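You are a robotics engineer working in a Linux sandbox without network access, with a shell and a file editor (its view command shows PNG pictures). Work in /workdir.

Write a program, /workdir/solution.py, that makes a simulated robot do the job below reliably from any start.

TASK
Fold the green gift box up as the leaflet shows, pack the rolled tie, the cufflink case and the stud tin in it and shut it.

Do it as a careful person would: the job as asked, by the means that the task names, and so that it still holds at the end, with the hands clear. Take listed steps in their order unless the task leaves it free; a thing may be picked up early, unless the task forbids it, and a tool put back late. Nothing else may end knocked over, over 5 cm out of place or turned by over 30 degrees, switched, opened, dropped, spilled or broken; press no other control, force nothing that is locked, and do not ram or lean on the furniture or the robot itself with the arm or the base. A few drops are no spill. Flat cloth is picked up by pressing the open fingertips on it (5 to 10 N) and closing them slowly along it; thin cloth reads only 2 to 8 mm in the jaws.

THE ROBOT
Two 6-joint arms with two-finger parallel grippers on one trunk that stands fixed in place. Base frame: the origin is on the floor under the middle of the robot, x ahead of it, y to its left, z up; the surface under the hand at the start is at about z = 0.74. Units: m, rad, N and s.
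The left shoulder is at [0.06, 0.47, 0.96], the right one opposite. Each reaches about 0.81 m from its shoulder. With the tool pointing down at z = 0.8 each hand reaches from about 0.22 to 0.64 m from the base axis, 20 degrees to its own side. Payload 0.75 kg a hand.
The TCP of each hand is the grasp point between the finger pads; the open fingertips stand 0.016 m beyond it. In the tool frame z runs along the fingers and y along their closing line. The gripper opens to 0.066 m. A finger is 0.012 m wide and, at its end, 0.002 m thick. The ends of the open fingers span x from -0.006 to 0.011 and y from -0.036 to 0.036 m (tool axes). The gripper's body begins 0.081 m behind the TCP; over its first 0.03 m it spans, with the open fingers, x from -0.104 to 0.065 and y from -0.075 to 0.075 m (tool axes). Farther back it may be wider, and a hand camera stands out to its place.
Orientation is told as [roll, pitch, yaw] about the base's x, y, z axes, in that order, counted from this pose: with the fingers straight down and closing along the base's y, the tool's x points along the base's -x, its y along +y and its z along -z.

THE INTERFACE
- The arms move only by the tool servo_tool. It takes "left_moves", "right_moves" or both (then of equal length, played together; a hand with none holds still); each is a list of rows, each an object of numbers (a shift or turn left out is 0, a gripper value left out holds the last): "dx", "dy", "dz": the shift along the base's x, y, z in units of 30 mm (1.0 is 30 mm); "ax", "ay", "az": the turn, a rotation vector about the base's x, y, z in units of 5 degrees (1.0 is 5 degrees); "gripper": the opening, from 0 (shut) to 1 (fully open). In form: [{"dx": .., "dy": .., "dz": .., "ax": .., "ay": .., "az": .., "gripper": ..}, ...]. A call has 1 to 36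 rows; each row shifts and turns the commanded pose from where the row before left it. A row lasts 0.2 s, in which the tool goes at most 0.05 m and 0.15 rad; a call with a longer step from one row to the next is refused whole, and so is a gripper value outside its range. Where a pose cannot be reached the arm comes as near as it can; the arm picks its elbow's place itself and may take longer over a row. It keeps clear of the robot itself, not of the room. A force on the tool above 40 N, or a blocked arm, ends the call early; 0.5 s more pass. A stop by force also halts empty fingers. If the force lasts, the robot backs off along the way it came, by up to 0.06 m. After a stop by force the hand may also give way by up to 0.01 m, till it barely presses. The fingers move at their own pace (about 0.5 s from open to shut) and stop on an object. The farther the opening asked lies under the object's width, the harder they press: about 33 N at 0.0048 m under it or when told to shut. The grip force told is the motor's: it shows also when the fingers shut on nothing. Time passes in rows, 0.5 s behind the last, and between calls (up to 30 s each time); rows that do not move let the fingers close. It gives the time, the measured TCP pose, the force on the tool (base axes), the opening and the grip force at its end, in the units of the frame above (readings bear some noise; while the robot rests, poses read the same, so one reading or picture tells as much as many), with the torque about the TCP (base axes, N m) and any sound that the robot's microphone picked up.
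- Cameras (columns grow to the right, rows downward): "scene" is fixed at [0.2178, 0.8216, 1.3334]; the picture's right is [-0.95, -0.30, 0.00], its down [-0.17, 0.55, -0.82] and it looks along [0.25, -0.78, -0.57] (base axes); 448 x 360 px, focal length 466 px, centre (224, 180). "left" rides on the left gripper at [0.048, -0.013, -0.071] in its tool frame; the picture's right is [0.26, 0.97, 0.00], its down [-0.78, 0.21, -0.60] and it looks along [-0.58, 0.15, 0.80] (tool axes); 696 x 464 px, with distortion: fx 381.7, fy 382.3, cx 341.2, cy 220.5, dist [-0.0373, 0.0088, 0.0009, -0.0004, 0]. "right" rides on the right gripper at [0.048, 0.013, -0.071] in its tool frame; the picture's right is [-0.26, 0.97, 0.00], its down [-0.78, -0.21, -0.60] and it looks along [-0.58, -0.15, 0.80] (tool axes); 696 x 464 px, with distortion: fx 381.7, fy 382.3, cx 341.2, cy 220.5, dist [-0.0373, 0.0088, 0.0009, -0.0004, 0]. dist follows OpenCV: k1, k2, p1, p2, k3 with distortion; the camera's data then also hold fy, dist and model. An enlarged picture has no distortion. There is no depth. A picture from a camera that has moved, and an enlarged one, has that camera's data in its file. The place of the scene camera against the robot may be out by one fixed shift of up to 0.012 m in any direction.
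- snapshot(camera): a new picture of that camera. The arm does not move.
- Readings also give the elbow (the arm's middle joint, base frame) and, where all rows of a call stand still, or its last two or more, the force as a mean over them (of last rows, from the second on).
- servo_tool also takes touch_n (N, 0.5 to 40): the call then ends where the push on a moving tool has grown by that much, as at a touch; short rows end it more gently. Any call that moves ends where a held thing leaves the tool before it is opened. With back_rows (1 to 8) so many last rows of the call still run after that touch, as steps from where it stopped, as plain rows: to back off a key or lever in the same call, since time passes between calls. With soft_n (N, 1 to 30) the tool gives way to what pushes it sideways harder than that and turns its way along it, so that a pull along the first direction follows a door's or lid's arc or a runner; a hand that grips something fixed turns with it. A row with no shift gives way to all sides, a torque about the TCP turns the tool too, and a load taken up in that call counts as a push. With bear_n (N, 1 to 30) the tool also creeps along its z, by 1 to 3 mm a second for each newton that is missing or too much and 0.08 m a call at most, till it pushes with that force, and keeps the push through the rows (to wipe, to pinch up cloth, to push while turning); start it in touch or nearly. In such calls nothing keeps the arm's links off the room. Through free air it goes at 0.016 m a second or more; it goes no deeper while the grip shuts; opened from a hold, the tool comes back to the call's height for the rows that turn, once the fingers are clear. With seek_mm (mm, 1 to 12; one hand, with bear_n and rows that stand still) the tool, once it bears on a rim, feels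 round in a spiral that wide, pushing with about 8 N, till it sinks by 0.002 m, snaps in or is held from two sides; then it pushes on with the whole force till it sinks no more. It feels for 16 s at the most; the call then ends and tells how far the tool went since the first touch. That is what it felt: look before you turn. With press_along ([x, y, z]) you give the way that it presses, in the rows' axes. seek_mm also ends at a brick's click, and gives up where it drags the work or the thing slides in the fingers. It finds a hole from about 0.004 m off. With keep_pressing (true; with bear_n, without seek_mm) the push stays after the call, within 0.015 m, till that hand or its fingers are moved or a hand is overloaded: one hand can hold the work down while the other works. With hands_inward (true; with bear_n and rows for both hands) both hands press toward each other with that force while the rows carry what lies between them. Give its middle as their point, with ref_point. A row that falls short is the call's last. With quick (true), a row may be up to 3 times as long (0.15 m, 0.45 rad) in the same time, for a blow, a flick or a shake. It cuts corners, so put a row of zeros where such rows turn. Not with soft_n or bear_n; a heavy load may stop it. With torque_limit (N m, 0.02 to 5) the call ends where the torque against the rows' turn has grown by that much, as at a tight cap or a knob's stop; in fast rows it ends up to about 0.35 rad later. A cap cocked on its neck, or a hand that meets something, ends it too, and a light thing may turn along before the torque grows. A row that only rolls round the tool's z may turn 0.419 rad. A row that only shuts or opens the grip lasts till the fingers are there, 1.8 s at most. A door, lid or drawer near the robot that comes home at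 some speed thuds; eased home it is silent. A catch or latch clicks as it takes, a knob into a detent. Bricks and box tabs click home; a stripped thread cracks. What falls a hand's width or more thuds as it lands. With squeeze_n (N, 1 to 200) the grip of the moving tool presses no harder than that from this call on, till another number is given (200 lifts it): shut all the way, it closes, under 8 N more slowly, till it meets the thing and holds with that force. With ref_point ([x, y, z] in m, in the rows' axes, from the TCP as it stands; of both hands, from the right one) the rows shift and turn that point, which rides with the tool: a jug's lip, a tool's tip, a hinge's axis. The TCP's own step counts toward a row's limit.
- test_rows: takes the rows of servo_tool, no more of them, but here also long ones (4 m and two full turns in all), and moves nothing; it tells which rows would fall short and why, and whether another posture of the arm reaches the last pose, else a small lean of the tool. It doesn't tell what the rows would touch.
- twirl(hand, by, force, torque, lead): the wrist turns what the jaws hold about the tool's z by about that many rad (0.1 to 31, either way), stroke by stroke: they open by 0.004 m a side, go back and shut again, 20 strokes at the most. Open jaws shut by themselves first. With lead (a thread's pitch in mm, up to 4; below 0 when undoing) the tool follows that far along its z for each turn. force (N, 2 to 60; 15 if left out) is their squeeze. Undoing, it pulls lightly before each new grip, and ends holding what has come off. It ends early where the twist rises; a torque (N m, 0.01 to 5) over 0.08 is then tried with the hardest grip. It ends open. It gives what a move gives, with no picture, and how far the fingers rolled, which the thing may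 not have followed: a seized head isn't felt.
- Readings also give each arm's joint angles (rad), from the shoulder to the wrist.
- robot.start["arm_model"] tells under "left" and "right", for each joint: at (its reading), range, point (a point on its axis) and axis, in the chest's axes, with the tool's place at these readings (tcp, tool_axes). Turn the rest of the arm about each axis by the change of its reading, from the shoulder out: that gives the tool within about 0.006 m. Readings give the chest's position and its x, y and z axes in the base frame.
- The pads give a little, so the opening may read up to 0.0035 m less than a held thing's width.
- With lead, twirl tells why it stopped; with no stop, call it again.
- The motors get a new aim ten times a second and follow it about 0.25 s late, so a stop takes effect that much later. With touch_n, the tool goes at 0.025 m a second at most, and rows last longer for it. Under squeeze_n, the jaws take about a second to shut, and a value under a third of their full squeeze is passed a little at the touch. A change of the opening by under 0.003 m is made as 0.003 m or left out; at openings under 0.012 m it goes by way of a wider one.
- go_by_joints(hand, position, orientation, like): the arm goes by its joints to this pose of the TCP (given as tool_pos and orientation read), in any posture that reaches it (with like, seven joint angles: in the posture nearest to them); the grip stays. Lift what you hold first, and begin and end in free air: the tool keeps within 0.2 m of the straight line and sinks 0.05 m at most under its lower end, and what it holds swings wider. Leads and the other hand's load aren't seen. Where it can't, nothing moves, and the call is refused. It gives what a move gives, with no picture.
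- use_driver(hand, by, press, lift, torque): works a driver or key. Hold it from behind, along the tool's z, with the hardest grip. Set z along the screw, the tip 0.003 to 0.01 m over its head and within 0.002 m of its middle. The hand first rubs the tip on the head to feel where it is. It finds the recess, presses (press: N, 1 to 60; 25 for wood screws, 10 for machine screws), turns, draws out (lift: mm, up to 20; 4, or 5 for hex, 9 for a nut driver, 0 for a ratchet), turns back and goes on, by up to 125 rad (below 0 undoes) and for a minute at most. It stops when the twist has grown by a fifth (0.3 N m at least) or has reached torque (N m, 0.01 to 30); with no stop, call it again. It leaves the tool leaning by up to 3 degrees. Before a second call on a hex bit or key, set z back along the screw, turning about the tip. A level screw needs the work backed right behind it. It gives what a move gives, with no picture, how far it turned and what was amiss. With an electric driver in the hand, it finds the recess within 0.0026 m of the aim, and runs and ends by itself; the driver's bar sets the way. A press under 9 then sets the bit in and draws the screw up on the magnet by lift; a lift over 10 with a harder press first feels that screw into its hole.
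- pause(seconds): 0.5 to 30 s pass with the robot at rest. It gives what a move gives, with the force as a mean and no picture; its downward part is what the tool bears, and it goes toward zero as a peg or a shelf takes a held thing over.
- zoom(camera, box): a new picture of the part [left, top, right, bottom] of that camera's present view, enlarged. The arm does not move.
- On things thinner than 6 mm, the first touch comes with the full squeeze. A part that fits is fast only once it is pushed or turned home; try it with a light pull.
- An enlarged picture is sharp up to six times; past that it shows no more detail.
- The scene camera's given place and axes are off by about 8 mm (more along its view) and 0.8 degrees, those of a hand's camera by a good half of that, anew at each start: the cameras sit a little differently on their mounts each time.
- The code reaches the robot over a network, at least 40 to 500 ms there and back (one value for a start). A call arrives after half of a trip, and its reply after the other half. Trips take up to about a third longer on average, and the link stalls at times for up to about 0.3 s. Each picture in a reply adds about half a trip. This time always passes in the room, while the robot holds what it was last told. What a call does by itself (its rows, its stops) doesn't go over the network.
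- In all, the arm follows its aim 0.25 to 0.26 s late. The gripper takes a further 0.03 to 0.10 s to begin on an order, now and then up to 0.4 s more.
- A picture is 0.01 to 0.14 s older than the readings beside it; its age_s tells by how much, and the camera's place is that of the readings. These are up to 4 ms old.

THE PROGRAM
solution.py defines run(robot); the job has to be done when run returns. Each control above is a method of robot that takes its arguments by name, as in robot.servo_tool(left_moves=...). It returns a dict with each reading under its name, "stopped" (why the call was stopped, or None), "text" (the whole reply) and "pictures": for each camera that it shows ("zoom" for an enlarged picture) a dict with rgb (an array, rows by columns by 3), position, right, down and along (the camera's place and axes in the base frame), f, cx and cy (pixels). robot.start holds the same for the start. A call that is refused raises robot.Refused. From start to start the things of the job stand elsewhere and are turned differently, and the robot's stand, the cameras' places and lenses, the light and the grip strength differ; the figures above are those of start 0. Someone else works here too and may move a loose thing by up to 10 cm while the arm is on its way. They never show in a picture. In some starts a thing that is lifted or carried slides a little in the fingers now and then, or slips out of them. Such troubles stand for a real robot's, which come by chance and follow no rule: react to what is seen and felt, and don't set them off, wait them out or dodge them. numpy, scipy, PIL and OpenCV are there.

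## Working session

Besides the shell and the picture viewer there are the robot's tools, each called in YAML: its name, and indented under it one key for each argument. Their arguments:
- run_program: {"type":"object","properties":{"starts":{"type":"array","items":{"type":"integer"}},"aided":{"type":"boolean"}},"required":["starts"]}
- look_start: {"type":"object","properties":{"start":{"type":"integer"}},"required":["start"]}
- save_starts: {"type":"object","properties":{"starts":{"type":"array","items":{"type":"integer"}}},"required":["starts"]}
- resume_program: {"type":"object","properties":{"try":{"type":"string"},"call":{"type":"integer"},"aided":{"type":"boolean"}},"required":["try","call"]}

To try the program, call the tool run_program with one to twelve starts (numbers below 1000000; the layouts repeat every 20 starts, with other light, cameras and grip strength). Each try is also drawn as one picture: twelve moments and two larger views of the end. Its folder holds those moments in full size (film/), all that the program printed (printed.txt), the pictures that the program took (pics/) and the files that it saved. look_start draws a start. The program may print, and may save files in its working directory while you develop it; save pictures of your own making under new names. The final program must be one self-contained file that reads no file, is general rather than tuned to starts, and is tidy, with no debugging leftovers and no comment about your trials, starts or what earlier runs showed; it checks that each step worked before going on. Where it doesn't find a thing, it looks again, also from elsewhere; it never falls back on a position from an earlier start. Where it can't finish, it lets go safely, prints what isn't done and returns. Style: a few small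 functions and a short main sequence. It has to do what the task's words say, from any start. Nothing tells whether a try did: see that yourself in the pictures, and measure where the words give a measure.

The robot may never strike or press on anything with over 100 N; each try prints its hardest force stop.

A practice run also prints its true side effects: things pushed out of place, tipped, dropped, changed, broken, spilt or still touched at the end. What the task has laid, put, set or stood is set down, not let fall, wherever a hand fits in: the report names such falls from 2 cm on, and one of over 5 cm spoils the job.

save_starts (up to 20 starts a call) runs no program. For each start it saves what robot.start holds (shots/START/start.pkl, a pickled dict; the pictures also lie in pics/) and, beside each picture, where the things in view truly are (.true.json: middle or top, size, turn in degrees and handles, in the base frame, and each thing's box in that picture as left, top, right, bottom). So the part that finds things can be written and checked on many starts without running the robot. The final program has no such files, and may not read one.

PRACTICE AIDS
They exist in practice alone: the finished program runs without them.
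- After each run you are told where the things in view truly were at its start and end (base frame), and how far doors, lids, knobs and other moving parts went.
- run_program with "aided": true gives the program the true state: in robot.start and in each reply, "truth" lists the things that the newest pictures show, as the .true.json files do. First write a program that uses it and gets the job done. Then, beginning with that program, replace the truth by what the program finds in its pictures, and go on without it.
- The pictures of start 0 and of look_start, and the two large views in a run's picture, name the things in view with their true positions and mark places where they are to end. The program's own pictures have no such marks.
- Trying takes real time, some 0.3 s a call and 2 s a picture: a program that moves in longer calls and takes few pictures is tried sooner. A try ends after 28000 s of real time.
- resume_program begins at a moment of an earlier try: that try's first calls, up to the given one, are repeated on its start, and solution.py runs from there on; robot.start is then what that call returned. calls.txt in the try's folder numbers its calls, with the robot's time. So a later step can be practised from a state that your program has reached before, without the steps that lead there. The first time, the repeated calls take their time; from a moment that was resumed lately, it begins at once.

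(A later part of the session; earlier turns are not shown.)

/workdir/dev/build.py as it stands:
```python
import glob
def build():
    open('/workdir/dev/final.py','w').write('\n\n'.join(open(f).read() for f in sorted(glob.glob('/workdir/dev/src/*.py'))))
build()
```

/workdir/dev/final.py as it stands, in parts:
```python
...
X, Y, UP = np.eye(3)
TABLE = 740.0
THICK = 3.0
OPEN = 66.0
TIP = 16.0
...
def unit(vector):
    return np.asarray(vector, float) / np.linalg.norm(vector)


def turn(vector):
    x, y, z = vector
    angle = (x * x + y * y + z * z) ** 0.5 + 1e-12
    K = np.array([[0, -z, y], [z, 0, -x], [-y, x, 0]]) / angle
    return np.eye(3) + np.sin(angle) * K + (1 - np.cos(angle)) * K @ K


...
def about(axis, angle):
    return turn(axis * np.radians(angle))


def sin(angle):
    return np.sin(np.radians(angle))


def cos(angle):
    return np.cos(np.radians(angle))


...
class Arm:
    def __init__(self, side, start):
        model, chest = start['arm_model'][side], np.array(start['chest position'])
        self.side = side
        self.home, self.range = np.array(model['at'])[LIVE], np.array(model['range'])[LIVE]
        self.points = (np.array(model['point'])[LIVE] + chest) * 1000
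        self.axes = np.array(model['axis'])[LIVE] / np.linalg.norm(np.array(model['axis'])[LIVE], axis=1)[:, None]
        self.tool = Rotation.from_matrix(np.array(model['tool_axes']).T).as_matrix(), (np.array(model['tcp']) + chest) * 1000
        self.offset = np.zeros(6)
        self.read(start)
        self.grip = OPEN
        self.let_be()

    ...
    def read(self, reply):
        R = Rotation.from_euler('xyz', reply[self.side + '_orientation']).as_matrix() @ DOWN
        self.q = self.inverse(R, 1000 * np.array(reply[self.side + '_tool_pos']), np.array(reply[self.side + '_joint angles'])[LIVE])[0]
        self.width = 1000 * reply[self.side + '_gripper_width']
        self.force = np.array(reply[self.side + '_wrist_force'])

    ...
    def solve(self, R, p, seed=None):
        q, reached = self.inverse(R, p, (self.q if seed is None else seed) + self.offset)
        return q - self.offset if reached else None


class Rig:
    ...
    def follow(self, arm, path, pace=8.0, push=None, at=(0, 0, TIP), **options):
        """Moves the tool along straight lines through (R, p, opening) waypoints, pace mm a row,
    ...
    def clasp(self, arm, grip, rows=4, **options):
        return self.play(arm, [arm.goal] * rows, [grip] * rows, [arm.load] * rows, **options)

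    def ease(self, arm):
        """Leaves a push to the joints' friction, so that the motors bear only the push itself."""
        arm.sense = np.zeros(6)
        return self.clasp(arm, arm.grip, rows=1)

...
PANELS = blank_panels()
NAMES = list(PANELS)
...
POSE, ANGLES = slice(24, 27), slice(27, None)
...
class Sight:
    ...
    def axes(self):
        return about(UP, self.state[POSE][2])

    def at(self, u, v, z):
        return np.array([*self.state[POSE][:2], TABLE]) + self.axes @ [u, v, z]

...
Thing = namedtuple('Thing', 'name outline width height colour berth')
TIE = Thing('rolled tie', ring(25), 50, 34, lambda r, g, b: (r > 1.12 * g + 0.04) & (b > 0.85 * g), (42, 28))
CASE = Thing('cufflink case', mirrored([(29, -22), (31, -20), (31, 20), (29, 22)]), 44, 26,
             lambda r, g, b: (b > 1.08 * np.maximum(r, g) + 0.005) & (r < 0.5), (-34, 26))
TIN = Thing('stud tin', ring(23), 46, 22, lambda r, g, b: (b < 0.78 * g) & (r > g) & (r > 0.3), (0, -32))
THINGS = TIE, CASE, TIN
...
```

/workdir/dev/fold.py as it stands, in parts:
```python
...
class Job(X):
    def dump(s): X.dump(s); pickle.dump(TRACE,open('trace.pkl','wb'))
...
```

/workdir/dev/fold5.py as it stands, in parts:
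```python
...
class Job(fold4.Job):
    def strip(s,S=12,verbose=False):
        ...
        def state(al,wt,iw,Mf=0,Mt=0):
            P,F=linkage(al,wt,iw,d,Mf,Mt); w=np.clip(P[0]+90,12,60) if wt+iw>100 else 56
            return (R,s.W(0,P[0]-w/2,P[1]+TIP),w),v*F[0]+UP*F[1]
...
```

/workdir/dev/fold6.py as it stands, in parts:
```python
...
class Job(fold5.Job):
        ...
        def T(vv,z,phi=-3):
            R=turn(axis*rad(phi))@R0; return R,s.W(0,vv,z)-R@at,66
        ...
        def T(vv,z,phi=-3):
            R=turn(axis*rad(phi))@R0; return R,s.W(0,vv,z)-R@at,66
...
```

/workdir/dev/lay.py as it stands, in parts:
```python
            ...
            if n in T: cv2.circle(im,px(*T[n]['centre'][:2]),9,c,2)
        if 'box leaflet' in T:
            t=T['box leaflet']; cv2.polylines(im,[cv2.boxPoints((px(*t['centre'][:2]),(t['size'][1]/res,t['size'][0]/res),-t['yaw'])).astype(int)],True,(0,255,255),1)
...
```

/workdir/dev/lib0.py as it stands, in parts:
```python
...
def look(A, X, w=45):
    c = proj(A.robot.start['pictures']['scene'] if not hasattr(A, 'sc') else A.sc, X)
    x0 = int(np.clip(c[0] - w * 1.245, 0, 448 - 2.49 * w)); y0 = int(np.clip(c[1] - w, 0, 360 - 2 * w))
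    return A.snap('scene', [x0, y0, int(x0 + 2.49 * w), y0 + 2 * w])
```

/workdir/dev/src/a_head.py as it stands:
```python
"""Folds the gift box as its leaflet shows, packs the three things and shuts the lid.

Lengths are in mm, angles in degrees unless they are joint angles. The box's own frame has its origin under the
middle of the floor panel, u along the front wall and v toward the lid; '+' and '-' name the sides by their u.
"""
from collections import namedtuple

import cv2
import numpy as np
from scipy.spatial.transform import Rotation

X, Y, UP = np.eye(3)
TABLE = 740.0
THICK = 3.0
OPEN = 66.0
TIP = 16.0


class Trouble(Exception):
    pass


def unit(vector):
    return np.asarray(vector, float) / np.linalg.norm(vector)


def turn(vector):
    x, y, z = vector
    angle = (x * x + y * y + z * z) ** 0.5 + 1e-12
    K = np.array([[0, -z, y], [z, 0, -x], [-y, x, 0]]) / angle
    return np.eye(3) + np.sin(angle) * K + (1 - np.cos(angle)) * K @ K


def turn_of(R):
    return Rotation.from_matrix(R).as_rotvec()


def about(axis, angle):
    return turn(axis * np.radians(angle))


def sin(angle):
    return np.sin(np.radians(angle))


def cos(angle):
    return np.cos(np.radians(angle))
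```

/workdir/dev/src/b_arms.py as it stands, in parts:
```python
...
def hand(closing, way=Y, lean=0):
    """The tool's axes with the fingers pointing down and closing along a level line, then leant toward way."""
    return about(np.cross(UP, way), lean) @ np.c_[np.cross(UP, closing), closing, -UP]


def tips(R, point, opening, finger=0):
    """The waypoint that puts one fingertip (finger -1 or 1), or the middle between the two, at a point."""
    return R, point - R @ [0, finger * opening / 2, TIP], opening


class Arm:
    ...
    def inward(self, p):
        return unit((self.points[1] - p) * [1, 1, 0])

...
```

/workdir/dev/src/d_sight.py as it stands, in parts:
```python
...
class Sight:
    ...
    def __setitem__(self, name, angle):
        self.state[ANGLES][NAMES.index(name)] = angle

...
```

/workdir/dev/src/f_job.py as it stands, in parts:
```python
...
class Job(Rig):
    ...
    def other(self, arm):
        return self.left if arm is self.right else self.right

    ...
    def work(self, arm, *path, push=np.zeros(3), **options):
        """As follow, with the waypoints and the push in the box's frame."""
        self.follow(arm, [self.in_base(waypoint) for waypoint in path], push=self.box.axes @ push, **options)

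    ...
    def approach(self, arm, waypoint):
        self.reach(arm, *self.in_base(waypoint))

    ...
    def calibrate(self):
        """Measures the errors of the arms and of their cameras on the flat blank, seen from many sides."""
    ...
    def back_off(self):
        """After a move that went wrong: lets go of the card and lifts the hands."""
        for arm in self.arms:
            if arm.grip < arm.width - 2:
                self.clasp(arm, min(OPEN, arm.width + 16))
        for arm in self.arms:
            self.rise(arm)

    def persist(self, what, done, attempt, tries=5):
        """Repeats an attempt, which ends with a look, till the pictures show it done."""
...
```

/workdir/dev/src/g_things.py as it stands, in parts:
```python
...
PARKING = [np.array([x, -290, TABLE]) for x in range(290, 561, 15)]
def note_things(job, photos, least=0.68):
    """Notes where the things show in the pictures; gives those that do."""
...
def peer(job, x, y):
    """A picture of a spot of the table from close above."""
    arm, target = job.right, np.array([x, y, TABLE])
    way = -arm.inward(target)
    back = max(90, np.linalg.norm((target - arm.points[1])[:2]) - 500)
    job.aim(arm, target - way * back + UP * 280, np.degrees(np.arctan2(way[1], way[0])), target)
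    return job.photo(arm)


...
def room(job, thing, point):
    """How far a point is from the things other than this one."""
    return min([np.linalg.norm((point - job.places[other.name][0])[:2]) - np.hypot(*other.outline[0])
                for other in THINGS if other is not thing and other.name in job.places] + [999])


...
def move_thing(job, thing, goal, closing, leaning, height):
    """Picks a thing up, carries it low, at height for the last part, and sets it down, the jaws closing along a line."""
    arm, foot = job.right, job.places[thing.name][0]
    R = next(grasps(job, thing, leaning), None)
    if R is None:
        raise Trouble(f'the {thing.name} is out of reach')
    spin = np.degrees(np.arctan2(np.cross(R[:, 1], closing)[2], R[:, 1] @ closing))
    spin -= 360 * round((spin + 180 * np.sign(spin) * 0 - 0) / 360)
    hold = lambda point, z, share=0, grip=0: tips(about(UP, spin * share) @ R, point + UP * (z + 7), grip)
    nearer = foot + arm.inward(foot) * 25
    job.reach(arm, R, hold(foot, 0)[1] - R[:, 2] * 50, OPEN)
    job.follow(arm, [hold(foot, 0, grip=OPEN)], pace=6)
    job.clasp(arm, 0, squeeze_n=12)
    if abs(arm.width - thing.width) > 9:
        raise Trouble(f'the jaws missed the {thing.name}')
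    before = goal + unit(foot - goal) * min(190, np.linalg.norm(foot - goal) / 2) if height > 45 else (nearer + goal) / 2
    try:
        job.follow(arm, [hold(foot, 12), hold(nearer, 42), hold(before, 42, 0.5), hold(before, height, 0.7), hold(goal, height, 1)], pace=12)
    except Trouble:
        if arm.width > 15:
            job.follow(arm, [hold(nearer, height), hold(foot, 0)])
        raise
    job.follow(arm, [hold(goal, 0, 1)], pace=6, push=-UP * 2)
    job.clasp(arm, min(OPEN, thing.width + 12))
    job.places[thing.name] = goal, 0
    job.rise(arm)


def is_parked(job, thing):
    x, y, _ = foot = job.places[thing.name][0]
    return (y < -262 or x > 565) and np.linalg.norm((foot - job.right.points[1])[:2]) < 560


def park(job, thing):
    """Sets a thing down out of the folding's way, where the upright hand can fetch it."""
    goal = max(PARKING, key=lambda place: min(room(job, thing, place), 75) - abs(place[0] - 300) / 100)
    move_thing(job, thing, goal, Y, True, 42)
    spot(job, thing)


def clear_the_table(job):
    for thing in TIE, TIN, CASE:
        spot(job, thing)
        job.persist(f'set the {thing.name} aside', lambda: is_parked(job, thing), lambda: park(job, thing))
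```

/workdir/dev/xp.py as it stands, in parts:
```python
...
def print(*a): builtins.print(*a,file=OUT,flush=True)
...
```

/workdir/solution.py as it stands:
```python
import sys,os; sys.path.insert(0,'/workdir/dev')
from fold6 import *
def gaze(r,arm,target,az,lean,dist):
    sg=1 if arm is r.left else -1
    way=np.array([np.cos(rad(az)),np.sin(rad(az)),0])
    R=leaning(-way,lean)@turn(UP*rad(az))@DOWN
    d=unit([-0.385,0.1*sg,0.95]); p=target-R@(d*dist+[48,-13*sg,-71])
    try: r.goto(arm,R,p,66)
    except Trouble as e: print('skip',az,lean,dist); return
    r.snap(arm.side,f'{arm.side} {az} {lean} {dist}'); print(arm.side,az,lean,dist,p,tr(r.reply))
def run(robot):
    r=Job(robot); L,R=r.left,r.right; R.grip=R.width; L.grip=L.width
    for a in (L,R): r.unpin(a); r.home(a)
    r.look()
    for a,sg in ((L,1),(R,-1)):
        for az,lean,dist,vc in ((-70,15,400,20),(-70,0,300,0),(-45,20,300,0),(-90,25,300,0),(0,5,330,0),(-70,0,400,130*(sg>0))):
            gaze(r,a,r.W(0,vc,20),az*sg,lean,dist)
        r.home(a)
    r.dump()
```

```bash
cd /workdir; python3 - <<'E'
s=open('dev/src/a_head.py').read()
s+='''

def bearing(a, b):
    """The turn about the upright that takes the direction a to b."""
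    return np.degrees(np.arctan2(a[0] * b[1] - a[1] * b[0], a[0] * b[0] + a[1] * b[1]))
'''
open('dev/src/a_head.py','w').write(s)
s=open('dev/src/g_things.py').read()
s=s.replace('''    spin = np.degrees(np.arctan2(np.cross(R[:, 1], closing)[2], R[:, 1] @ closing))
    spin -= 360 * round((spin + 180 * np.sign(spin) * 0 - 0) / 360)
''','''    there, here = arm.inward(goal), arm.inward(foot)
    spin = bearing(R[:, 0], here) + bearing(here, there) + (bearing(there, closing) + 180) % 180 - 90
''')
s=s.replace("np.degrees(np.arctan2(way[1], way[0]))","bearing(X, way)")
s=s.replace('''    x, y, _ = foot = job.places[thing.name][0]
    return (y < -262 or x > 565) and np''','''    foot = job.places[thing.name][0]
    return foot[1] < -260 and np''')
s=s.replace('''    goal = max(PARKING, key=lambda place: min(room(job, thing, place), 75) - abs(place[0] - 300) / 100)
''','''    foot = spot(job, thing)[0]
    goal = max(PARKING, key=lambda place: min(room(job, thing, place), 70) - abs(place[0] - foot[0]) / 50)
''')
open('dev/src/g_things.py','w').write(s)
E
cat > dev/src/h_creases.py <<'E'
# ---------------------------------------------------------------- placing the box and bending its creases

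def pin(job, arm, u, v, z=4.5, lean=25, closing=X, force=17):
    """Holds the box down with the shut fingertips, the hand leaning to its own side."""
    R = hand(closing * arm.sign, Y * arm.sign, lean)
    job.approach(arm, tips(R, (u, v, z + 8), 0))
    job.work(arm, tips(R, (u, v, z), 0), pace=3, push=-UP * force, squeeze_n=10)
    job.ease(arm)


def offset(job, place, v):
    """How far the point v of the box's middle line has to go, in the box's frame, for the box to lie at place."""
    return job.box.axes.T @ ([*place[:2], TABLE] + about(UP, place[2]) @ Y * v - job.box.at(0, v, 0))


def drag(job, place):
    """Presses the open fingertips on one end of the blank, or on its middle, and draws that spot to where it belongs."""
    front, lid, middle = (-130, 230, 20 if job.box['back ear+'] > 20 or job.box['back ear-'] > 20 else 55)
    twist = abs(offset(job, place, front)[0] - offset(job, place, lid)[0])
    if twist < max(18, np.linalg.norm(offset(job, place, middle)) / 2):
        v = middle
    else:
        v = max((front, lid) if job.box['front'] < 5 else (lid,), key=lambda v: abs(offset(job, place, v)[0]))
    shift, spot = offset(job, place, v) * 1.07, np.array([0, v, 4.5])
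    arm = job.left if job.box.at(*spot + shift / 2)[1] > 0 else job.right
    R, trailing = hand(X * arm.sign, Y * arm.sign, 15), -0.8 * shift[0] * (v - 65) / ((v - 65) ** 2 + 167 ** 2)
    job.approach(arm, tips(R, spot + UP * 8, OPEN))
    job.work(arm, tips(R, spot, OPEN), pace=3, push=-UP * 18)
    job.work(arm, tips(R, spot, OPEN), tips(turn(UP * trailing) @ R, spot + shift, OPEN), push=unit(shift) * 12 - UP * 18)
    job.look()


def slide(job, place):
    """Takes the box by its finished front wall and slides it to place."""
    arm, B = job.right, about(UP, place[2])
    job.approach(arm, tips(hand(Y), (0, -77.5, 34), 30))
    job.clasp(arm, 0, squeeze_n=10)
    job.follow(arm, [tips(B @ hand(Y), [*place[:2], TABLE] + B @ (0, -77.5, 34), 0)], pace=10)
    job.clasp(arm, 30, squeeze_n=30)
    job.look()


def bring(job, place, slack=1):
    """Brings the box to the place (x, y, yaw) where the hands have room for the next step."""
    def there():
        u, v, _ = offset(job, place, 0)
        return abs(u) < 6 * slack and abs(v) < 12 * slack and abs(place[2] - job.box.state[POSE][2]) < 3 * slack
    job.persist('bring the box into place', there, lambda: (slide if 'front' in job.box.fixed else drag)(job, place), tries=9)


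Crease = namedtuple('Crease', 'name worker place width nick_at sweep_at pin_at pin_lean swept_to rests_at least')
SIDES = [Crease('side+', 'left', (330, 55, 0), 48, 55, 58, (-10, -60), 25, 165, 82, 74),
         Crease('side-', 'right', (388, 50, 6), 48, -55, -58, (20, 58), 25, 165, 82, 74)]
LID_PARTS = [Crease('wing+', 'left', (345, -80, 0), 39.9, 225, 245, (-10, 160), 30, 172, 95, 89),
             Crease('wing-', 'left', (380, -80, 0), 39.9, 225, 245, (20, 160), 30, 172, 95, 89),
             Crease('flap', 'left', (380, -80, 0), 39.4, 0, 0, (0, 148), 36, 105, 56, 48)]


def crease_frame(job, crease, along):
    """The working arm, a point of the crease, the way out from it, the closing line, and which finger is outermost."""
    arm, (_, point, way, _) = getattr(job, crease.worker), PANELS[crease.name]
    out, closing = np.array([*way, 0]), -X * arm.sign if way[0] else Y
    return arm, np.array([*point, 0]) + np.abs([way[1], way[0], 0]) * along, out, closing, out @ closing


def nick(job, crease):
    """Starts a flat panel: one fingertip presses the card behind the crease, the other pinches the edge and rolls up."""
    arm, hinge, out, closing, outer = crease_frame(job, crease, crease.nick_at)
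    bear = -UP * 15 - out * 8.25

    def pose(roll, span, beyond, grip, lift=0):
        inner_tip = hinge + out * (crease.width + beyond - span) + UP * (max(3, -span * sin(roll)) + lift)
        return *tips(hand(closing, out, -roll), inner_tip, span, -outer)[:2], grip

    job.approach(arm, pose(-5, OPEN, 6, OPEN, lift=8))
    job.work(arm, pose(-5, OPEN, 6, OPEN), pace=3, push=-UP * 8, finger=outer)
    job.work(arm, pose(-5, OPEN, -4, OPEN), pace=2, push=-UP * 8 - out * 8, finger=outer)
    arm.grip = 0
    job.work(arm, pose(0, 64, -8, 0), pace=1.2, push=bear, finger=-outer, squeeze_n=5)
    span = arm.width
    job.work(arm, pose(0, span, -9, 0), pace=30, push=bear, finger=-outer, squeeze_n=14)
    job.work(arm, pose(21, span, -13, 0), pace=3, push=bear, finger=-outer)
    job.work(arm, pose(4, span, -13, 0), pace=6, push=-UP * 8, finger=-outer, squeeze_n=5)
    job.work(arm, pose(4, span, -13, OPEN), pace=40)
    job.work(arm, pose(4, span, -13, OPEN, lift=30), pace=10)
    job.look({crease.name: 4})


def sweep(job, crease):
    """While the other hand holds the box, one finger's pad takes the panel's edge up and over, past its spring-back."""
    arm, hinge, out, closing, outer = crease_frame(job, crease, crease.sweep_at)
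    width, rest, force = crease.width, max(job.box[crease.name], 0), 9 if crease.width > 45 else 11
    pad = lambda beyond, z: tips(hand(closing, out, 3), hinge + out * beyond + UP * z, OPEN, outer)
    edge, low = width * cos(rest), max(0, width * sin(rest) - 12)
    job.approach(arm, pad(edge + 10, low + 8))
    pin(job, job.other(arm), *crease.pin_at, lean=crease.pin_lean)
    job.work(arm, pad(edge + 8, low), pace=3)
    job.work(arm, pad(edge, low), pace=3, push=-out * force, finger=outer)
    for a in [a for a in (20, 30, 40, 50, 60, 75, 90, 105, 120, 135, 150) if rest + 5 < a < crease.swept_to - 5] + [crease.swept_to]:
        if a <= 90:
            spot = width * cos(a) + 1.5 * sin(a), width * sin(a) - np.interp(a, [45, 90], [width * sin(rest) - low, 9])
            push = UP * np.interp(a, [30, 60], [3, 0]) - out * force * np.interp(a, [45, 75], [1, 0.6])
        else:
            spot = (width - 9) * cos(a) + 1.5 * sin(a), (width - 9) * sin(a) + 1.5 - 1.5 * cos(a)
            push = (UP * cos(a) - out * sin(a)) * force * np.interp(a, [130, 150], [0.6, 1.4])
        job.work(arm, pad(*spot), pace=4, push=push, finger=outer)
    job.work(arm, pad(width * cos(min(a, 135)) + 3, width * 0.8), pad(-0.3 * width, width + 8), pad(10, width + 15), pace=7)
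    job.look({crease.name: crease.rests_at, **{name: -30 for name in NAMES if PANELS[name][0] == crease.name}})


def bend(job, crease):
    def attempt():
        bring(job, crease.place)
        if job.box[crease.name] < 8:
            nick(job, crease)
            bring(job, crease.place, slack=3)
        sweep(job, crease)
    job.persist(f'bend the {crease.name} panel', lambda: job.box[crease.name] > crease.least, attempt, tries=6)
E
cat > dev/src/i_walls.py <<'E'
# ---------------------------------------------------------------- the ears and the front wall

MIDWAY = 345, 5, 0


def turn_ear(job, name):
    """Straddles an ear loosely and turns the wrist round its crease, while the other hand holds the box."""
    bring(job, MIDWAY, slack=2)
    side, end = 1 if '+' in name else -1, 1 if 'back' in name else -1
    arm, start = job.left if end > 0 else job.right, max(job.box[name], 0)

    def astride(angle, opening=5, outward=0, z=31):
        along = np.array([-side * sin(angle), end * cos(angle), 0])
        return tips(hand(np.cross(along, UP) * side), along * 36 + (side * (91.5 + outward), end * 78.3, z), opening)

    job.approach(arm, astride(start, 62, 14) if start < 20 else astride(start, 44, 7))
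    pin(job, job.other(arm), 0, -160 if end > 0 else 180)
    job.work(arm, astride(start), pace=6)
    job.work(arm, *[astride(angle) for angle in np.linspace(start, 158, 12)[1:]], pace=12)
    job.work(arm, astride(110), astride(80, 24), astride(80, 24, z=65), pace=12)
    job.look({PANELS[name][0]: job.box[PANELS[name][0]], name: 78})


def fold_ears(job):
    for name in 'back ear-', 'back ear+', 'front ear-', 'front ear+':
        job.persist(f'turn the {name} in', lambda: job.box[name] > 62, lambda: turn_ear(job, name))


def frontward(angle):
    """The direction of a panel of the front that has been turned up by an angle."""
    return UP * sin(angle) - Y * cos(angle)


FRONT_CREASE = np.array([0, -81.5, 1.5])


def lift_front(job):
    """Sweeps the whole front strip up by its edge, which breaks in the front wall's crease."""
    bring(job, MIDWAY, slack=2)
    arm = job.right
    pad = lambda v, z, lean=3: tips(hand(Y, -Y, lean), (0, v, z), OPEN, -1)
    edge = lambda a, below=0, lean=3: pad(-81.5 - 101.7 * cos(a) - 1.5 * sin(a), 101.7 * sin(a) - below, lean)
    job.approach(arm, pad(-190, 8))
    job.work(arm, pad(-190, 0), pace=2, push=-UP * 8, finger=-1)
    job.ease(arm)
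    pin(job, job.left, 0, 60, lean=35)
    for top in (19, 45):
        job.work(arm, pad(-190, 0), pace=6, push=-UP * 8, finger=-1)
        job.work(arm, edge(0), pace=2, push=Y * 12 - UP * 9, finger=-1)
        job.work(arm, *[edge(a) for a in np.linspace(0, top, 5)[1:]], pace=4, push=Y * 12 + UP * 2, finger=-1)
        if top < 45:
            job.work(arm, pad(-192, 22))
    job.work(arm, edge(60, 3, 7), edge(75, 7, 11), edge(95, 10, 15), pace=5, push=Y * 3, finger=-1)
    job.work(arm, edge(60, 8, 25), pad(-175, 75, 32), pace=9)
    job.look({'front': 41, 'top': 5})


def break_top(job):
    """Straddles the inner wall and turns it against the front wall, which breaks in the wall top's crease."""
    arm, front, slope = job.right, job.box['front'] + 5, job.box['front'] + job.box['top'] + 8

    def astride(front, slope, opening=5, back=0):
        return tips(hand(Y, -Y, 90 - slope), FRONT_CREASE + 48.2 * frontward(front) + (4 + back) * frontward(slope), opening)

    job.approach(arm, astride(front, slope, 60, 60))
    pin(job, job.left, 0, 60, lean=35)
    job.work(arm, astride(front, slope, 50), astride(front, slope), pace=7)
    for angles in (22, 85), (12, 104):
        job.work(arm, astride(*angles), pace=6, push=-UP * 6)
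    job.work(arm, astride(22, 70), astride(24, 66, 30), astride(24, 66, 40, 60))
    job.look({'front': 22, 'top': 37, 'inner': 1})


def on_inner_wall(front, top, inner, front_torque=0, top_torque=0):
    """The waypoint at which the leading finger bears on the inner wall, and its push for these torques (N m)."""
    first = FRONT_CREASE + 48.2 * frontward(front)
    second = first + 6.8 * frontward(front + top)
    point = second + 33 * frontward(front + top + inner) + 1.5 * frontward(front + top + inner - 90)
    levers = [np.cross(point - hinge, X)[1:] / 1000 for hinge in (FRONT_CREASE, first if top < 95 else second)]
    opening = np.clip(point[1] + 90, 12, 60) if top + inner > 100 else 56
    return tips(hand(Y), point, opening, 1), np.r_[0, np.linalg.solve(levers, [front_torque, top_torque])]


RAISING = [(50, 42, 2, 0.1, 0.05), (70, 46, 3, 0.17, 0.08), (86, 50, 4, 0.2, 0.1)]
CATCHING = [(87, 62, 6, 0.2, 0.18), (88, 78, 8, 0.2, 0.27)]
TUCKING = [(89, 90, 12, 0.2, 0.3), (90, 97, 22, 0.2, 0.42), (90, 97, 35, 0.2, 0.38), (90, 95, 50, 0.2, 0.33), (90, 95, 68, 0.2, 0.28)]


def lock_front(job):
    """Rolls the wall top and the inner wall over the ears, squeezes them home and presses the tabs into their slots."""
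    arm, box, clicks = job.right, job.box, job.clicks
    if box['front'] < 80:
        (R, p, opening), _ = on_inner_wall(box['front'], box['top'], box['inner'])
        job.approach(arm, (R, p - Y * 16, opening))
        pin(job, job.left, 0, 60, lean=35)
        for station in RAISING + CATCHING + RAISING[-1:] + CATCHING + TUCKING:
            waypoint, push = on_inner_wall(*station)
            job.work(arm, waypoint, pace=4, push=push)
        job.clasp(arm, 0, squeeze_n=8)
        job.work(arm, tips(hand(Y), (0, -77, 13), 0), pace=4)
    else:
        job.approach(arm, tips(hand(Y), (0, -77, 13), 40))
    for force in 14, 18, 30, 12, 8, 5, 3:
        job.work(arm, tips(hand(Y), (0, -78, 12), 0), squeeze_n=force)
        job.clasp(arm, 0)
    job.work(arm, tips(hand(Y), (0, -78, 8), 0), pace=2, push=-UP * 12)
    job.clasp(arm, 30, squeeze_n=30)
    for u in 0, -48, 48:
        if job.clicks < clicks + 2:
            job.approach(arm, tips(hand(Y), (u, -77.5, 58), 0))
            job.work(arm, tips(hand(Y), (u, -77.5, 50), 0), pace=2, push=-UP * 14, squeeze_n=10)
    box['top'], box['inner'], box['front ear-'], box['front ear+'] = 84, 95, 90, 90
    job.look({'side-': 88, 'side+': 88, 'front': 89})
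    if box['front'] < 80:
        job.look({'front': 45, 'top': 55, 'inner': 20, 'front ear-': 80, 'front ear+': 80})
    elif job.clicks > clicks:
        box['front'], box['top'], box['inner'], box['front ear-'], box['front ear+'] = 89.5, 84, 95, 90, 90
        box.fixed |= {'front', 'top', 'inner', 'front ear-', 'front ear+'}


def fold_front(job):
    box = job.box
    job.persist('raise the front wall', lambda: box['front'] + box['top'] > 30, lambda: lift_front(job))
    job.persist('bend the wall top', lambda: box['top'] > 25, lambda: break_top(job))
    job.persist('lock the inner wall', lambda: 'front' in box.fixed, lambda: lock_front(job), tries=3)
E
cat > dev/src/j_lid.py <<'E'
# ---------------------------------------------------------------- the back wall, the packing and the lid

LAST_PLACE = 338, -30, 0
BACK_CREASE = np.array([0, 81.5, 1.5])
PUSHER = hand(-X, Y, 35)


def backward(angle):
    """The direction of the back wall or of the lid when it has been turned up by an angle."""
    return UP * sin(angle) + Y * cos(angle)


def press_ear(job, name):
    """Ploughs a back ear flat against its side wall, so that it rests square and out of the back wall's way."""
    bring(job, LAST_PLACE, slack=2)
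    arm, side = job.left, 1 if '+' in name else -1
    jaws = lambda inside, v, opening, z=30: tips(hand(-X, Y, 18), (side * (91.5 - inside + opening / 2), v, z), opening)
    pin(job, job.right, 0, -15, z=3, lean=22, closing=-Y, force=15)
    job.approach(arm, jaws(30, 116, 50))
    job.work(arm, jaws(30, 95, 50), jaws(24, 46, 40), pace=6)
    job.work(arm, jaws(12, 44, 14), pace=6)
    job.clasp(arm, 0, squeeze_n=15)
    job.work(arm, jaws(28, 50, 40), jaws(28, 75, 40, 85), pace=10, squeeze_n=30)
    job.look({name: 95})


def hoist(job):
    """Pinches a wing and lifts the lid by it, which breaks in the back wall's crease."""
    bring(job, LAST_PLACE, slack=2)
    arm = job.left
    wing = lambda angle, opening, back=0: tips(
        about(X, angle) @ hand(X, Y, 25), BACK_CREASE + about(X, angle) @ ((84, 106.5, 22.5) + backward(65) * back), opening)
    pin(job, job.right, 0, 5, z=3, lean=22, closing=-Y, force=20)
    job.approach(arm, wing(0, 30, 30))
    job.work(arm, wing(0, 30))
    job.clasp(arm, 0, squeeze_n=20)
    for angle, force in (25, 4.3), (55, 3):
        job.work(arm, wing(angle, 0), pace=6, push=backward(angle + 90) * force)
    job.work(arm, wing(25, 0))
    job.clasp(arm, 30)
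    job.work(arm, wing(25, 30, 50))
    job.look({'back': 14, 'lid': 0})


def under_lid(back, lid, lap, gap=0):
    """The waypoint at which the lid's far edge rests on the slanted fingers, lap mm up from their tips."""
    edge = BACK_CREASE + 48 * backward(back) + 153.3 * backward(back + lid)
    return tips(PUSHER, edge - lap * backward(55) + (7 + 0.36 * lap + gap) * backward(-35), 0)


def on_lid(back, lid, distance):
    """The waypoint at which the fingertips touch the lid's outer face, at a distance from its crease."""
    slope = back + lid
    point = BACK_CREASE + 48 * backward(back) + distance * backward(slope)
    return tips(PUSHER, point + (1.5 + 5.5 * abs(cos(slope - 55))) * backward(slope - 90), 0)


def lift_lid(job):
    """Slips the left fingers under the lid's far edge and pushes it nearly upright."""
    arm, back, lid = job.left, job.box['back'], job.box['lid']
    R, p, _ = under_lid(back, lid, 28)
    job.approach(arm, (R, p + Y * 60, 0))
    job.work(arm, (R, p + Y * 10, 0))
    job.work(arm, under_lid(back, lid, 28, -1), pace=3, push=-Y * 2, squeeze_n=10)
    for a, b, lap in np.linspace((back, lid, 28), (80, 8, 16), 6)[1:]:
        job.work(arm, under_lid(a, b, lap), pace=6, push=backward(a + b + 90) * 2)


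def stand_back_wall(job):
    pin(job, job.right, 0, 5, z=3, lean=22, closing=-Y, force=20)
    lift_lid(job)
    job.work(job.left, under_lid(60, 8, 16), under_lid(35, 5, 10, 25), pace=10)
    job.look({'back': 31, 'lid': 3})


def raise_back_wall(job):
    box = job.box
    for name in 'back ear+', 'back ear-':
        job.persist(f'square the {name}', lambda: box[name] > 85, lambda: press_ear(job, name))
    job.persist('start the back wall', lambda: box['back'] > 9, lambda: hoist(job))
    job.persist('raise the back wall', lambda: box['back'] > 24, lambda: stand_back_wall(job))


def is_packed(job, thing):
    u, v, _ = job.box.axes.T @ (job.places[thing.name][0] - job.box.at(0, 0, 0))
    return abs(u) < 58 and -42 < v < 58


def put_in(job, thing):
    spot(job, thing)
    move_thing(job, thing, job.box.at(*thing.berth, THICK), job.box.axes[:, 0], False, 66)
    spot(job, thing)


def pack(job):
    for thing in THINGS:
        job.persist(f'pack the {thing.name}', lambda: is_packed(job, thing), lambda: put_in(job, thing))


def close_lid(job):
    """The left hand brings the lid over while the right holds the front wall, then steers the flap in behind it."""
    bring(job, LAST_PLACE, slack=2)
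    left, right = job.arms
    tucker = lambda v, z: tips(hand(Y, -Y, 30), (0, v, z), 0)
    pin(job, right, 0, -78.5, z=51, lean=35, closing=-Y, force=15)
    lift_lid(job)
    for station in (90, 10, 135), (90, 25, 118), (90, 42, 105):
        job.work(left, on_lid(*station), pace=6)
    job.work(right, tucker(-85, 60), tucker(-115, 66), pace=6)
    for station in (90, 55, 100), (89, 71, 100):
        job.work(left, on_lid(*station), pace=6)
    for point in (-95, 65), (-82, 58), (-68, 55):
        job.work(right, tucker(*point), pace=3)
    job.work(left, on_lid(87, 82, 100), pace=3, push=-UP * 3)
    job.work(right, tucker(-95, 60), tucker(-120, 110), pace=6)
    job.work(left, on_lid(88, 92, 100), pace=3, push=-UP * 2)
    job.work(left, on_lid(88, 80, 100), pace=3)
    job.work(left, on_lid(88, 50, 100), pace=5)
    job.box['back'], job.box['lid'], job.box['flap'] = 88, 92, 87
    job.look({'back': 88, 'lid': 92})


def shut(job):
    box = job.box
    job.persist('shut the lid', lambda: box['back'] + box['lid'] > 176, lambda: close_lid(job), tries=3)
E
cat > dev/src/z_main.py <<'E'
# ---------------------------------------------------------------- the job

def run(robot):
    job = Job(robot)
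    try:
        note_things(job, job.calibrate(), least=0.6)
        clear_the_table(job)
        job.look()
        for crease in SIDES:
            bend(job, crease)
        fold_ears(job)
        fold_front(job)
        for crease in LID_PARTS:
            bend(job, crease)
        raise_back_wall(job)
        pack(job)
        shut(job)
    except (Trouble, robot.Refused) as trouble:
        print(f'The job is not finished: {trouble}')
        job.back_off()
E
python3 dev/build.py; cd dev; python3 -c "import final"; wc -l final.py; cat lib0.py; head -20 ../runs/064_start18/calls.txt; tail -3 ../runs/064_start18/calls.txt; cat ../runs/064_start18/pics/371_left.json | head -c 900
```

```text
1168 final.py
import numpy as np, pickle, cv2
from scipy.spatial.transform import Rotation as Rot
R0 = np.diag([-1.0, 1.0, -1.0])
def rpy(o): return Rot.from_euler('xyz', o).as_matrix() @ R0
def deg(r, p, y): return rpy(np.radians([r, p, y]))
LOG = []; OUT = []; QUIET = True
class Arms:
    def __init__(s, robot):
        s.robot = robot; s.r = robot.start
        s.cmd = {h: s.pose(h) for h in ('left', 'right')}
    def pose(s, h): return np.array(s.r[h + '_tool_pos']), rpy(s.r[h + '_orientation'])
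    def rows(s, h, p, R, n, grip=None):
        p0, Ra = s.cmd[h]
        d = (np.asarray(p) - p0) / n / 0.03; w = np.degrees(Rot.from_matrix(R @ Ra.T).as_rotvec()) / n / 5
        row = dict(dx=d[0], dy=d[1], dz=d[2], ax=w[0], ay=w[1], az=w[2])
        if grip is not None: row['gripper'] = grip
        s.cmd[h] = (np.array(p, float), R)
        return [{k: float(v) for k, v in row.items()}] * n
    def go(s, h, p, R=None, grip=None, step=0.03, tag='', **kw):
        R = s.cmd[h][1] if R is None else R
        n = int(max(1, np.ceil(np.linalg.norm(np.asarray(p) - s.cmd[h][0]) / step), np.ceil(Rot.from_matrix(R @ s.cmd[h][1].T).magnitude() / 0.12)))
        s.r = s.robot.servo_tool(**{h + '_moves': s.rows(h, p, R, n, grip)}, **kw)
        s.show(h, tag)
    def show(s, h, tag=''):
        p, R = s.pose(h)
        (OUT.append if QUIET else print)(' '.join(map(str, (tag, h, 't', s.r['time'], 'cmd', np.round(s.cmd[h][0], 4), 'err mm', np.round((p - s.cmd[h][0]) * 1000, 1), 'deg', np.round(np.degrees(Rot.from_matrix(R @ s.cmd[h][1].T).as_rotvec()), 1), 'F', s.r[h + '_wrist_force'], 'w', s.r[h+'_gripper_width'], s.r['stopped'] or ''))))
    def snap(s, cam, box=None):
        r = s.robot.snapshot(camera=cam) if box is None else s.robot.zoom(camera=cam, box=box)
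        pic = r['pictures'][cam if box is None else 'zoom']
        LOG.append(dict(cam=cam, pic=pic, cmd=dict(s.cmd), r={k: v for k, v in s.r.items() if k != 'pictures'}, truth=r.get('truth')))
        return r
def dump(): pickle.dump(LOG, open('log.pkl', 'wb')); open('out.txt', 'w').write('\n'.join(OUT))
def truth(r):
    return {t['name'].replace('green gift box', '').strip() or 'box': t for t in r.get('truth') or []}
SHORT = {'left side':'LS','right side':'RS','left front ear':'LFe','right front ear':'RFe','left back ear':'LBe','right back ear':'RBe','front wall':'FW','wall top':'WT','inner wall':'IW','back wall':'BW','lid':'Lid','left lid wing':'LW','right lid wing':'RW','lid flap':'Fl'}
def tr(r):
    T = truth(r); s = ''
    if 'box' in T: s = f"box {T['box']['centre']} {T['box']['yaw']} tilt {T['box']['tilt']} "
    return s + ' '.join(f"{v}={T[k]['now']}" for k, v in SHORT.items() if k in T and abs(T[k]['now']) > 0.5)
def frame(r):
    b = truth(r)['box']; a = np.radians(b['yaw'])
    return np.array([b['centre'][0], b['centre'][1], 0.74]), Rot.from_euler('z', a).as_matrix()
def proj(pic, X):
    d = np.asarray(X) - pic['position']
    return np.array([pic['cx'] + pic['f'] * d @ pic['right'] / (d @ pic['along']), pic['cy'] + pic['f'] * d @ pic['down'] / (d @ pic['along'])])
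def look(A, X, w=45):
    c = proj(A.robot.start['pictures']['scene'] if not hasattr(A, 'sc') else A.sc, X)
    x0 = int(np.clip(c[0] - w * 1.245, 0, 448 - 2.49 * w)); y0 = int(np.clip(c[1] - w, 0, 360 - 2 * w))
    return A.snap('scene', [x0, y0, int(x0 + 2.49 * w), y0 + 2 * w])
1 1.3 s servo_tool
2 9.4 s servo_tool
3 10.6 s servo_tool
4 12.9 s servo_tool
5 14.8 s servo_tool
6 19.6 s servo_tool
7 21.4 s servo_tool
8 22.8 s servo_tool
9 23.9 s servo_tool
10 25.5 s servo_tool
11 27.7 s servo_tool
12 29.9 s servo_tool
13 31.8 s servo_tool
14 33.7 s servo_tool
15 35.5 s servo_tool
16 37.1 s servo_tool
17 38.1 s servo_tool
18 40.0 s servo_tool
19 48.2 s servo_tool
20 51.2 s servo_tool
342 827.9 s servo_tool
343 828.1 s snapshot
344 831.7 s servo_tool
{"position": [0.2354, 0.2257, 1.0755], "right": [0.8376, 0.5415, -0.0726], "down": [0.3948, -0.5079, 0.7656], "along": [0.3777, -0.6699, -0.6392], "f": 381.7, "cx": 341.2, "cy": 220.5, "fy": 382.3, "dist": [-0.0373, 0.0088, 0.0009, -0.0004, 0], "model": "radial", "age_s": 0.114}
```

```bash
cd /workdir; cat > dev/harness.py <<'E'


# ================================================================ dev harness
import pickle as _pk, builtins as _b, time as _t, traceback as _tb
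np.set_printoptions(precision=1, suppress=True, linewidth=200)
_OUT = open('out.txt', 'w'); _FINE = open('fine.txt', 'w')
def print(*a): _b.print(*a, file=_OUT, flush=True); _b.print(*a, file=_FINE, flush=True)
_TRUE = {'side-':'left side','side+':'right side','front ear-':'left front ear','front ear+':'right front ear','back ear-':'left back ear','back ear+':'right back ear','front':'front wall','top':'wall top','inner':'inner wall','back':'back wall','lid':'lid','wing-':'left lid wing','wing+':'right lid wing','flap':'lid flap'}
_SH = {n: n.replace('front ear', 'fe').replace('back ear', 'be').replace('side', 's').replace('wing', 'w').replace('front', 'F').replace('top', 'T').replace('inner', 'I').replace('back', 'B').replace('lid', 'L').replace('flap', 'fl') for n in _TRUE}
class _Done(Exception): pass
class _H:
    calls = 0; time = 0; T = {}; job = None; looks = []; states = {}; reply = None; photos = []
def _true_pose():
    b = _H.T.get('box'); return None if not b else np.array([b['centre'][0] * 1000, b['centre'][1] * 1000, b['yaw']])
def _true_angles(): return {n: _H.T[t]['now'] for n, t in _TRUE.items() if t in _H.T}
def _tr(): return f"{_true_pose()} " + ' '.join(f'{_SH[n]}={a:.0f}' for n, a in _true_angles().items() if abs(a) > 0.7) + (f" tilt {_H.T['box']['tilt']}" if _H.T.get('box', {}).get('tilt') else '')
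class _Proxy:
    def __init__(s, robot): s._r = robot; s.start = robot.start; s.Refused = robot.Refused; s._note(robot.start)
    def _note(s, r):
        _H.time = r['time']; _H.reply = r
        for t in r.get('truth') or []:
            n = t['name'].replace('green gift box', '').strip() or 'box'; old = _H.T.get(n); _H.T[n] = t
            if old and n in ('box', 'rolled tie', 'cufflink case', 'stud tin', 'box leaflet'):
                d = 1000 * np.linalg.norm(np.subtract(t['centre'], old['centre']))
                if d > (15 if n == 'box' else 4):
                    far = min(np.linalg.norm(np.subtract(t['centre'], r[a + '_tool_pos'])) for a in ('left', 'right'))
                    if far > (0.27 if n == 'box' else 0.05) or n == 'box leaflet': print(f'  !! {n} moved {d:.0f} to {t["centre"]} call {_H.calls} hand {far:.2f} away')
    def __getattr__(s, name):
        def call(**k):
            _H.calls += 1; r = getattr(s._r, name)(**k); s._note(r)
            if name == 'servo_tool':
                a = 'left' if 'left_moves' in k else 'right'; heard = [l for l in r['text'].split('\n') if 'heard' in l]
                arm = getattr(_H.job, a); box = _H.job.box; tp = _true_pose(); arm.read(r); R, p = arm.pose()
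                B, o = (box.axes, box.at(0, 0, 0)) if tp is None else (about(UP, tp[2]), np.r_[tp[:2], TABLE])
                _b.print(f'   {_H.calls} {a[0]}', *[B.T @ (p + R @ [0, f * arm.width / 2, TIP] - o) for f in (-1, 1)], f'w {arm.width:.1f} F', B.T @ r[a + '_wrist_force'], '|', _tr(), *heard, file=_FINE, flush=True)
                if heard or r['stopped']: print(f'  .. call {_H.calls}', a, (r['stopped'] or '')[:90], *heard)
            return r
        return call
def _dump():
    _pk.dump(dict(looks=_H.looks, states=_H.states, photos=_H.photos, model={k: v for k, v in _H.start.items() if k != 'pictures'}), open('log.pkl', 'wb'))
def _state(job):
    return _pk.dumps(dict(box={k: v for k, v in job.box.__dict__.items() if k != 'arms'}, arms=[a.__dict__ for a in job.arms], job={k: v for k, v in job.__dict__.items() if k not in ('robot', 'left', 'right', 'arms', 'box')}, T=_H.T))
def _wrap(owner, name, before=None, after=None):
    f = owner[name] if isinstance(owner, dict) else getattr(owner, name)
    def g(*a, **k):
        before and before(*a, **k); r = f(*a, **k); after and after(r, *a, **k); return r
    owner.__setitem__(name, g) if isinstance(owner, dict) else setattr(owner, name, g)
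def _report(tag, job):
    tp, ta, box = _true_pose(), _true_angles(), job.box
    if tp is None: return print(f'    {tag} [{_H.calls}]', box.state[POSE], ' '.join(f'{_SH[n]}={box[n]:.0f}' for n in _TRUE if abs(box[n]) > 1.5))
    print(f'    {tag} [{_H.calls}] err', box.state[POSE] - tp, '|', _tr(), '|', ' '.join(f'{_SH[n]}~{box[n]:.0f}' for n, a in ta.items() if abs(box[n] - a) > 2.5))
def _photo(r, job, arm):
    r.call = _H.calls; _H.photos.append(dict(call=_H.calls, side=arm.side, q=arm.q, T=dict(_H.T), state=job.box.state.copy()))
def _pre_look(job, *a, **k): _H.before = _state(job)
def _post_look(r, job, *a, **k):
    _H.looks.append(dict(call=_H.calls, before=_H.before, args=(a, k), after=job.box.state.copy(), T=dict(_H.T), share=r)); _report('look %.2f' % r, job); _H.states[_H.calls] = _state(job); _dump()
def _post_cal(r, job):
    _report('calibrated', job); print('    offsets', *[np.degrees(a.offset) for a in job.arms], 'eye', job.box.state[9:12], job.box.state[21:24], 'sd', np.degrees(np.sqrt(np.diag(job.box.doubt))[np.r_[0:6, 12:18]]).round(2).tolist())
def _post_spot(r, job, thing):
    t = _H.T.get(thing.name); _H.states[_H.calls] = _state(job)
    print(f'    spot {thing.name} [{_H.calls}]', r[0][:2], r[1], *(('err', r[0][:2] - 1000 * np.array(t['centre'][:2]), round((r[1] - t['yaw'] + 90) % 180 - 90) if thing is CASE else '', 'z', t['centre'][2], 'tilt', t.get('tilt')) if t else ()))
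def _step(name):
    def before(job, *a, **k):
        tag = name + ' ' + ' '.join(str(getattr(x, 'name', x)) for x in a[:1])
        if UPTO and tag.startswith(UPTO): raise _Done()
        print(f'{tag} t={_H.time:.0f}')
    return before
_wrap(Job, 'photo', after=_photo); _wrap(Job, 'look', _pre_look, _post_look); _wrap(Job, 'calibrate', after=_post_cal); _wrap(globals(), 'spot', after=_post_spot)
for _n in STEPS: _n in globals() and _wrap(globals(), _n, _step(_n))
_init, _run = Job.__init__, run
def _job_init(job, robot):
    _init(job, robot); _H.job = job
    if RESUME:
        S = _pk.loads(_H.old['states'][RESUME[1]]); job.box.__dict__.update(S['box']); job.__dict__.update(S['job']); _H.T = {**S['T'], **_H.T}
        for a, d in zip(job.arms, S['arms']): a.__dict__.update(d)
Job.__init__ = _job_init
def run(robot):
    if RESUME:
        _H.old = _pk.load(open(f'/workdir/runs/{RESUME[0]}/log.pkl', 'rb')); _H.calls = RESUME[1]
        for k in ('arm_model', 'chest position'): robot.start.setdefault(k, _H.old['model'][k])
    _H.start = robot.start; t0 = _t.time()
    try:
        if BODY: exec(BODY, {**globals(), 'job': Job(_Proxy(robot))})
        else: _run(_Proxy(robot))
    except _Done: pass
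    except Exception: print(_tb.format_exc())
    print(f'END t={_H.time:.0f} calls {_H.calls} wall {_t.time() - t0:.0f} from {_t.strftime("%H:%M:%S", _t.gmtime(t0))} cpu {_t.process_time():.0f}', _tr(), [(n, _H.T[n]['centre']) for n in ('rolled tie', 'cufflink case', 'stud tin') if n in _H.T]); _dump()
E
cat > dev/mk.py <<'E'
"""mk.py [--upto STEP] [--resume RUN CALL] [--body CODE]: solution.py = final.py + harness"""
import argparse,sys; sys.path.insert(0,'/workdir/dev'); import build
a=argparse.ArgumentParser(); a.add_argument('--upto',default=''); a.add_argument('--resume',nargs=2); a.add_argument('--body',default=''); a=a.parse_args()
steps='park drag slide nick pry sweep turn_ear lift_front break_top lock_front press_ear hoist stand_back_wall put_in close_lid fold_ears fold_front raise_back_wall pack shut'.split()
open('/workdir/solution.py','w').write(open('/workdir/dev/final.py').read()+f"\nUPTO={a.upto!r}; RESUME={a.resume and (a.resume[0],int(a.resume[1]))!r}; BODY={a.body!r}; STEPS={steps!r}\n"+open('/workdir/dev/harness.py').read())
E
cat > dev/show.sh <<'E'
for d in $(ls -d /workdir/runs/${1}_*); do echo "### $(basename $d)"; cat $d/${4:-out}.txt | sed 's/  */ /g; s/\[ /[/g' | sed "${2:-}" | cut -c1-${3:-200}; done
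E
python3 dev/mk.py --upto drag; python3 -m pyflakes solution.py 2>/dev/null | head
```

```text
(no output)
```

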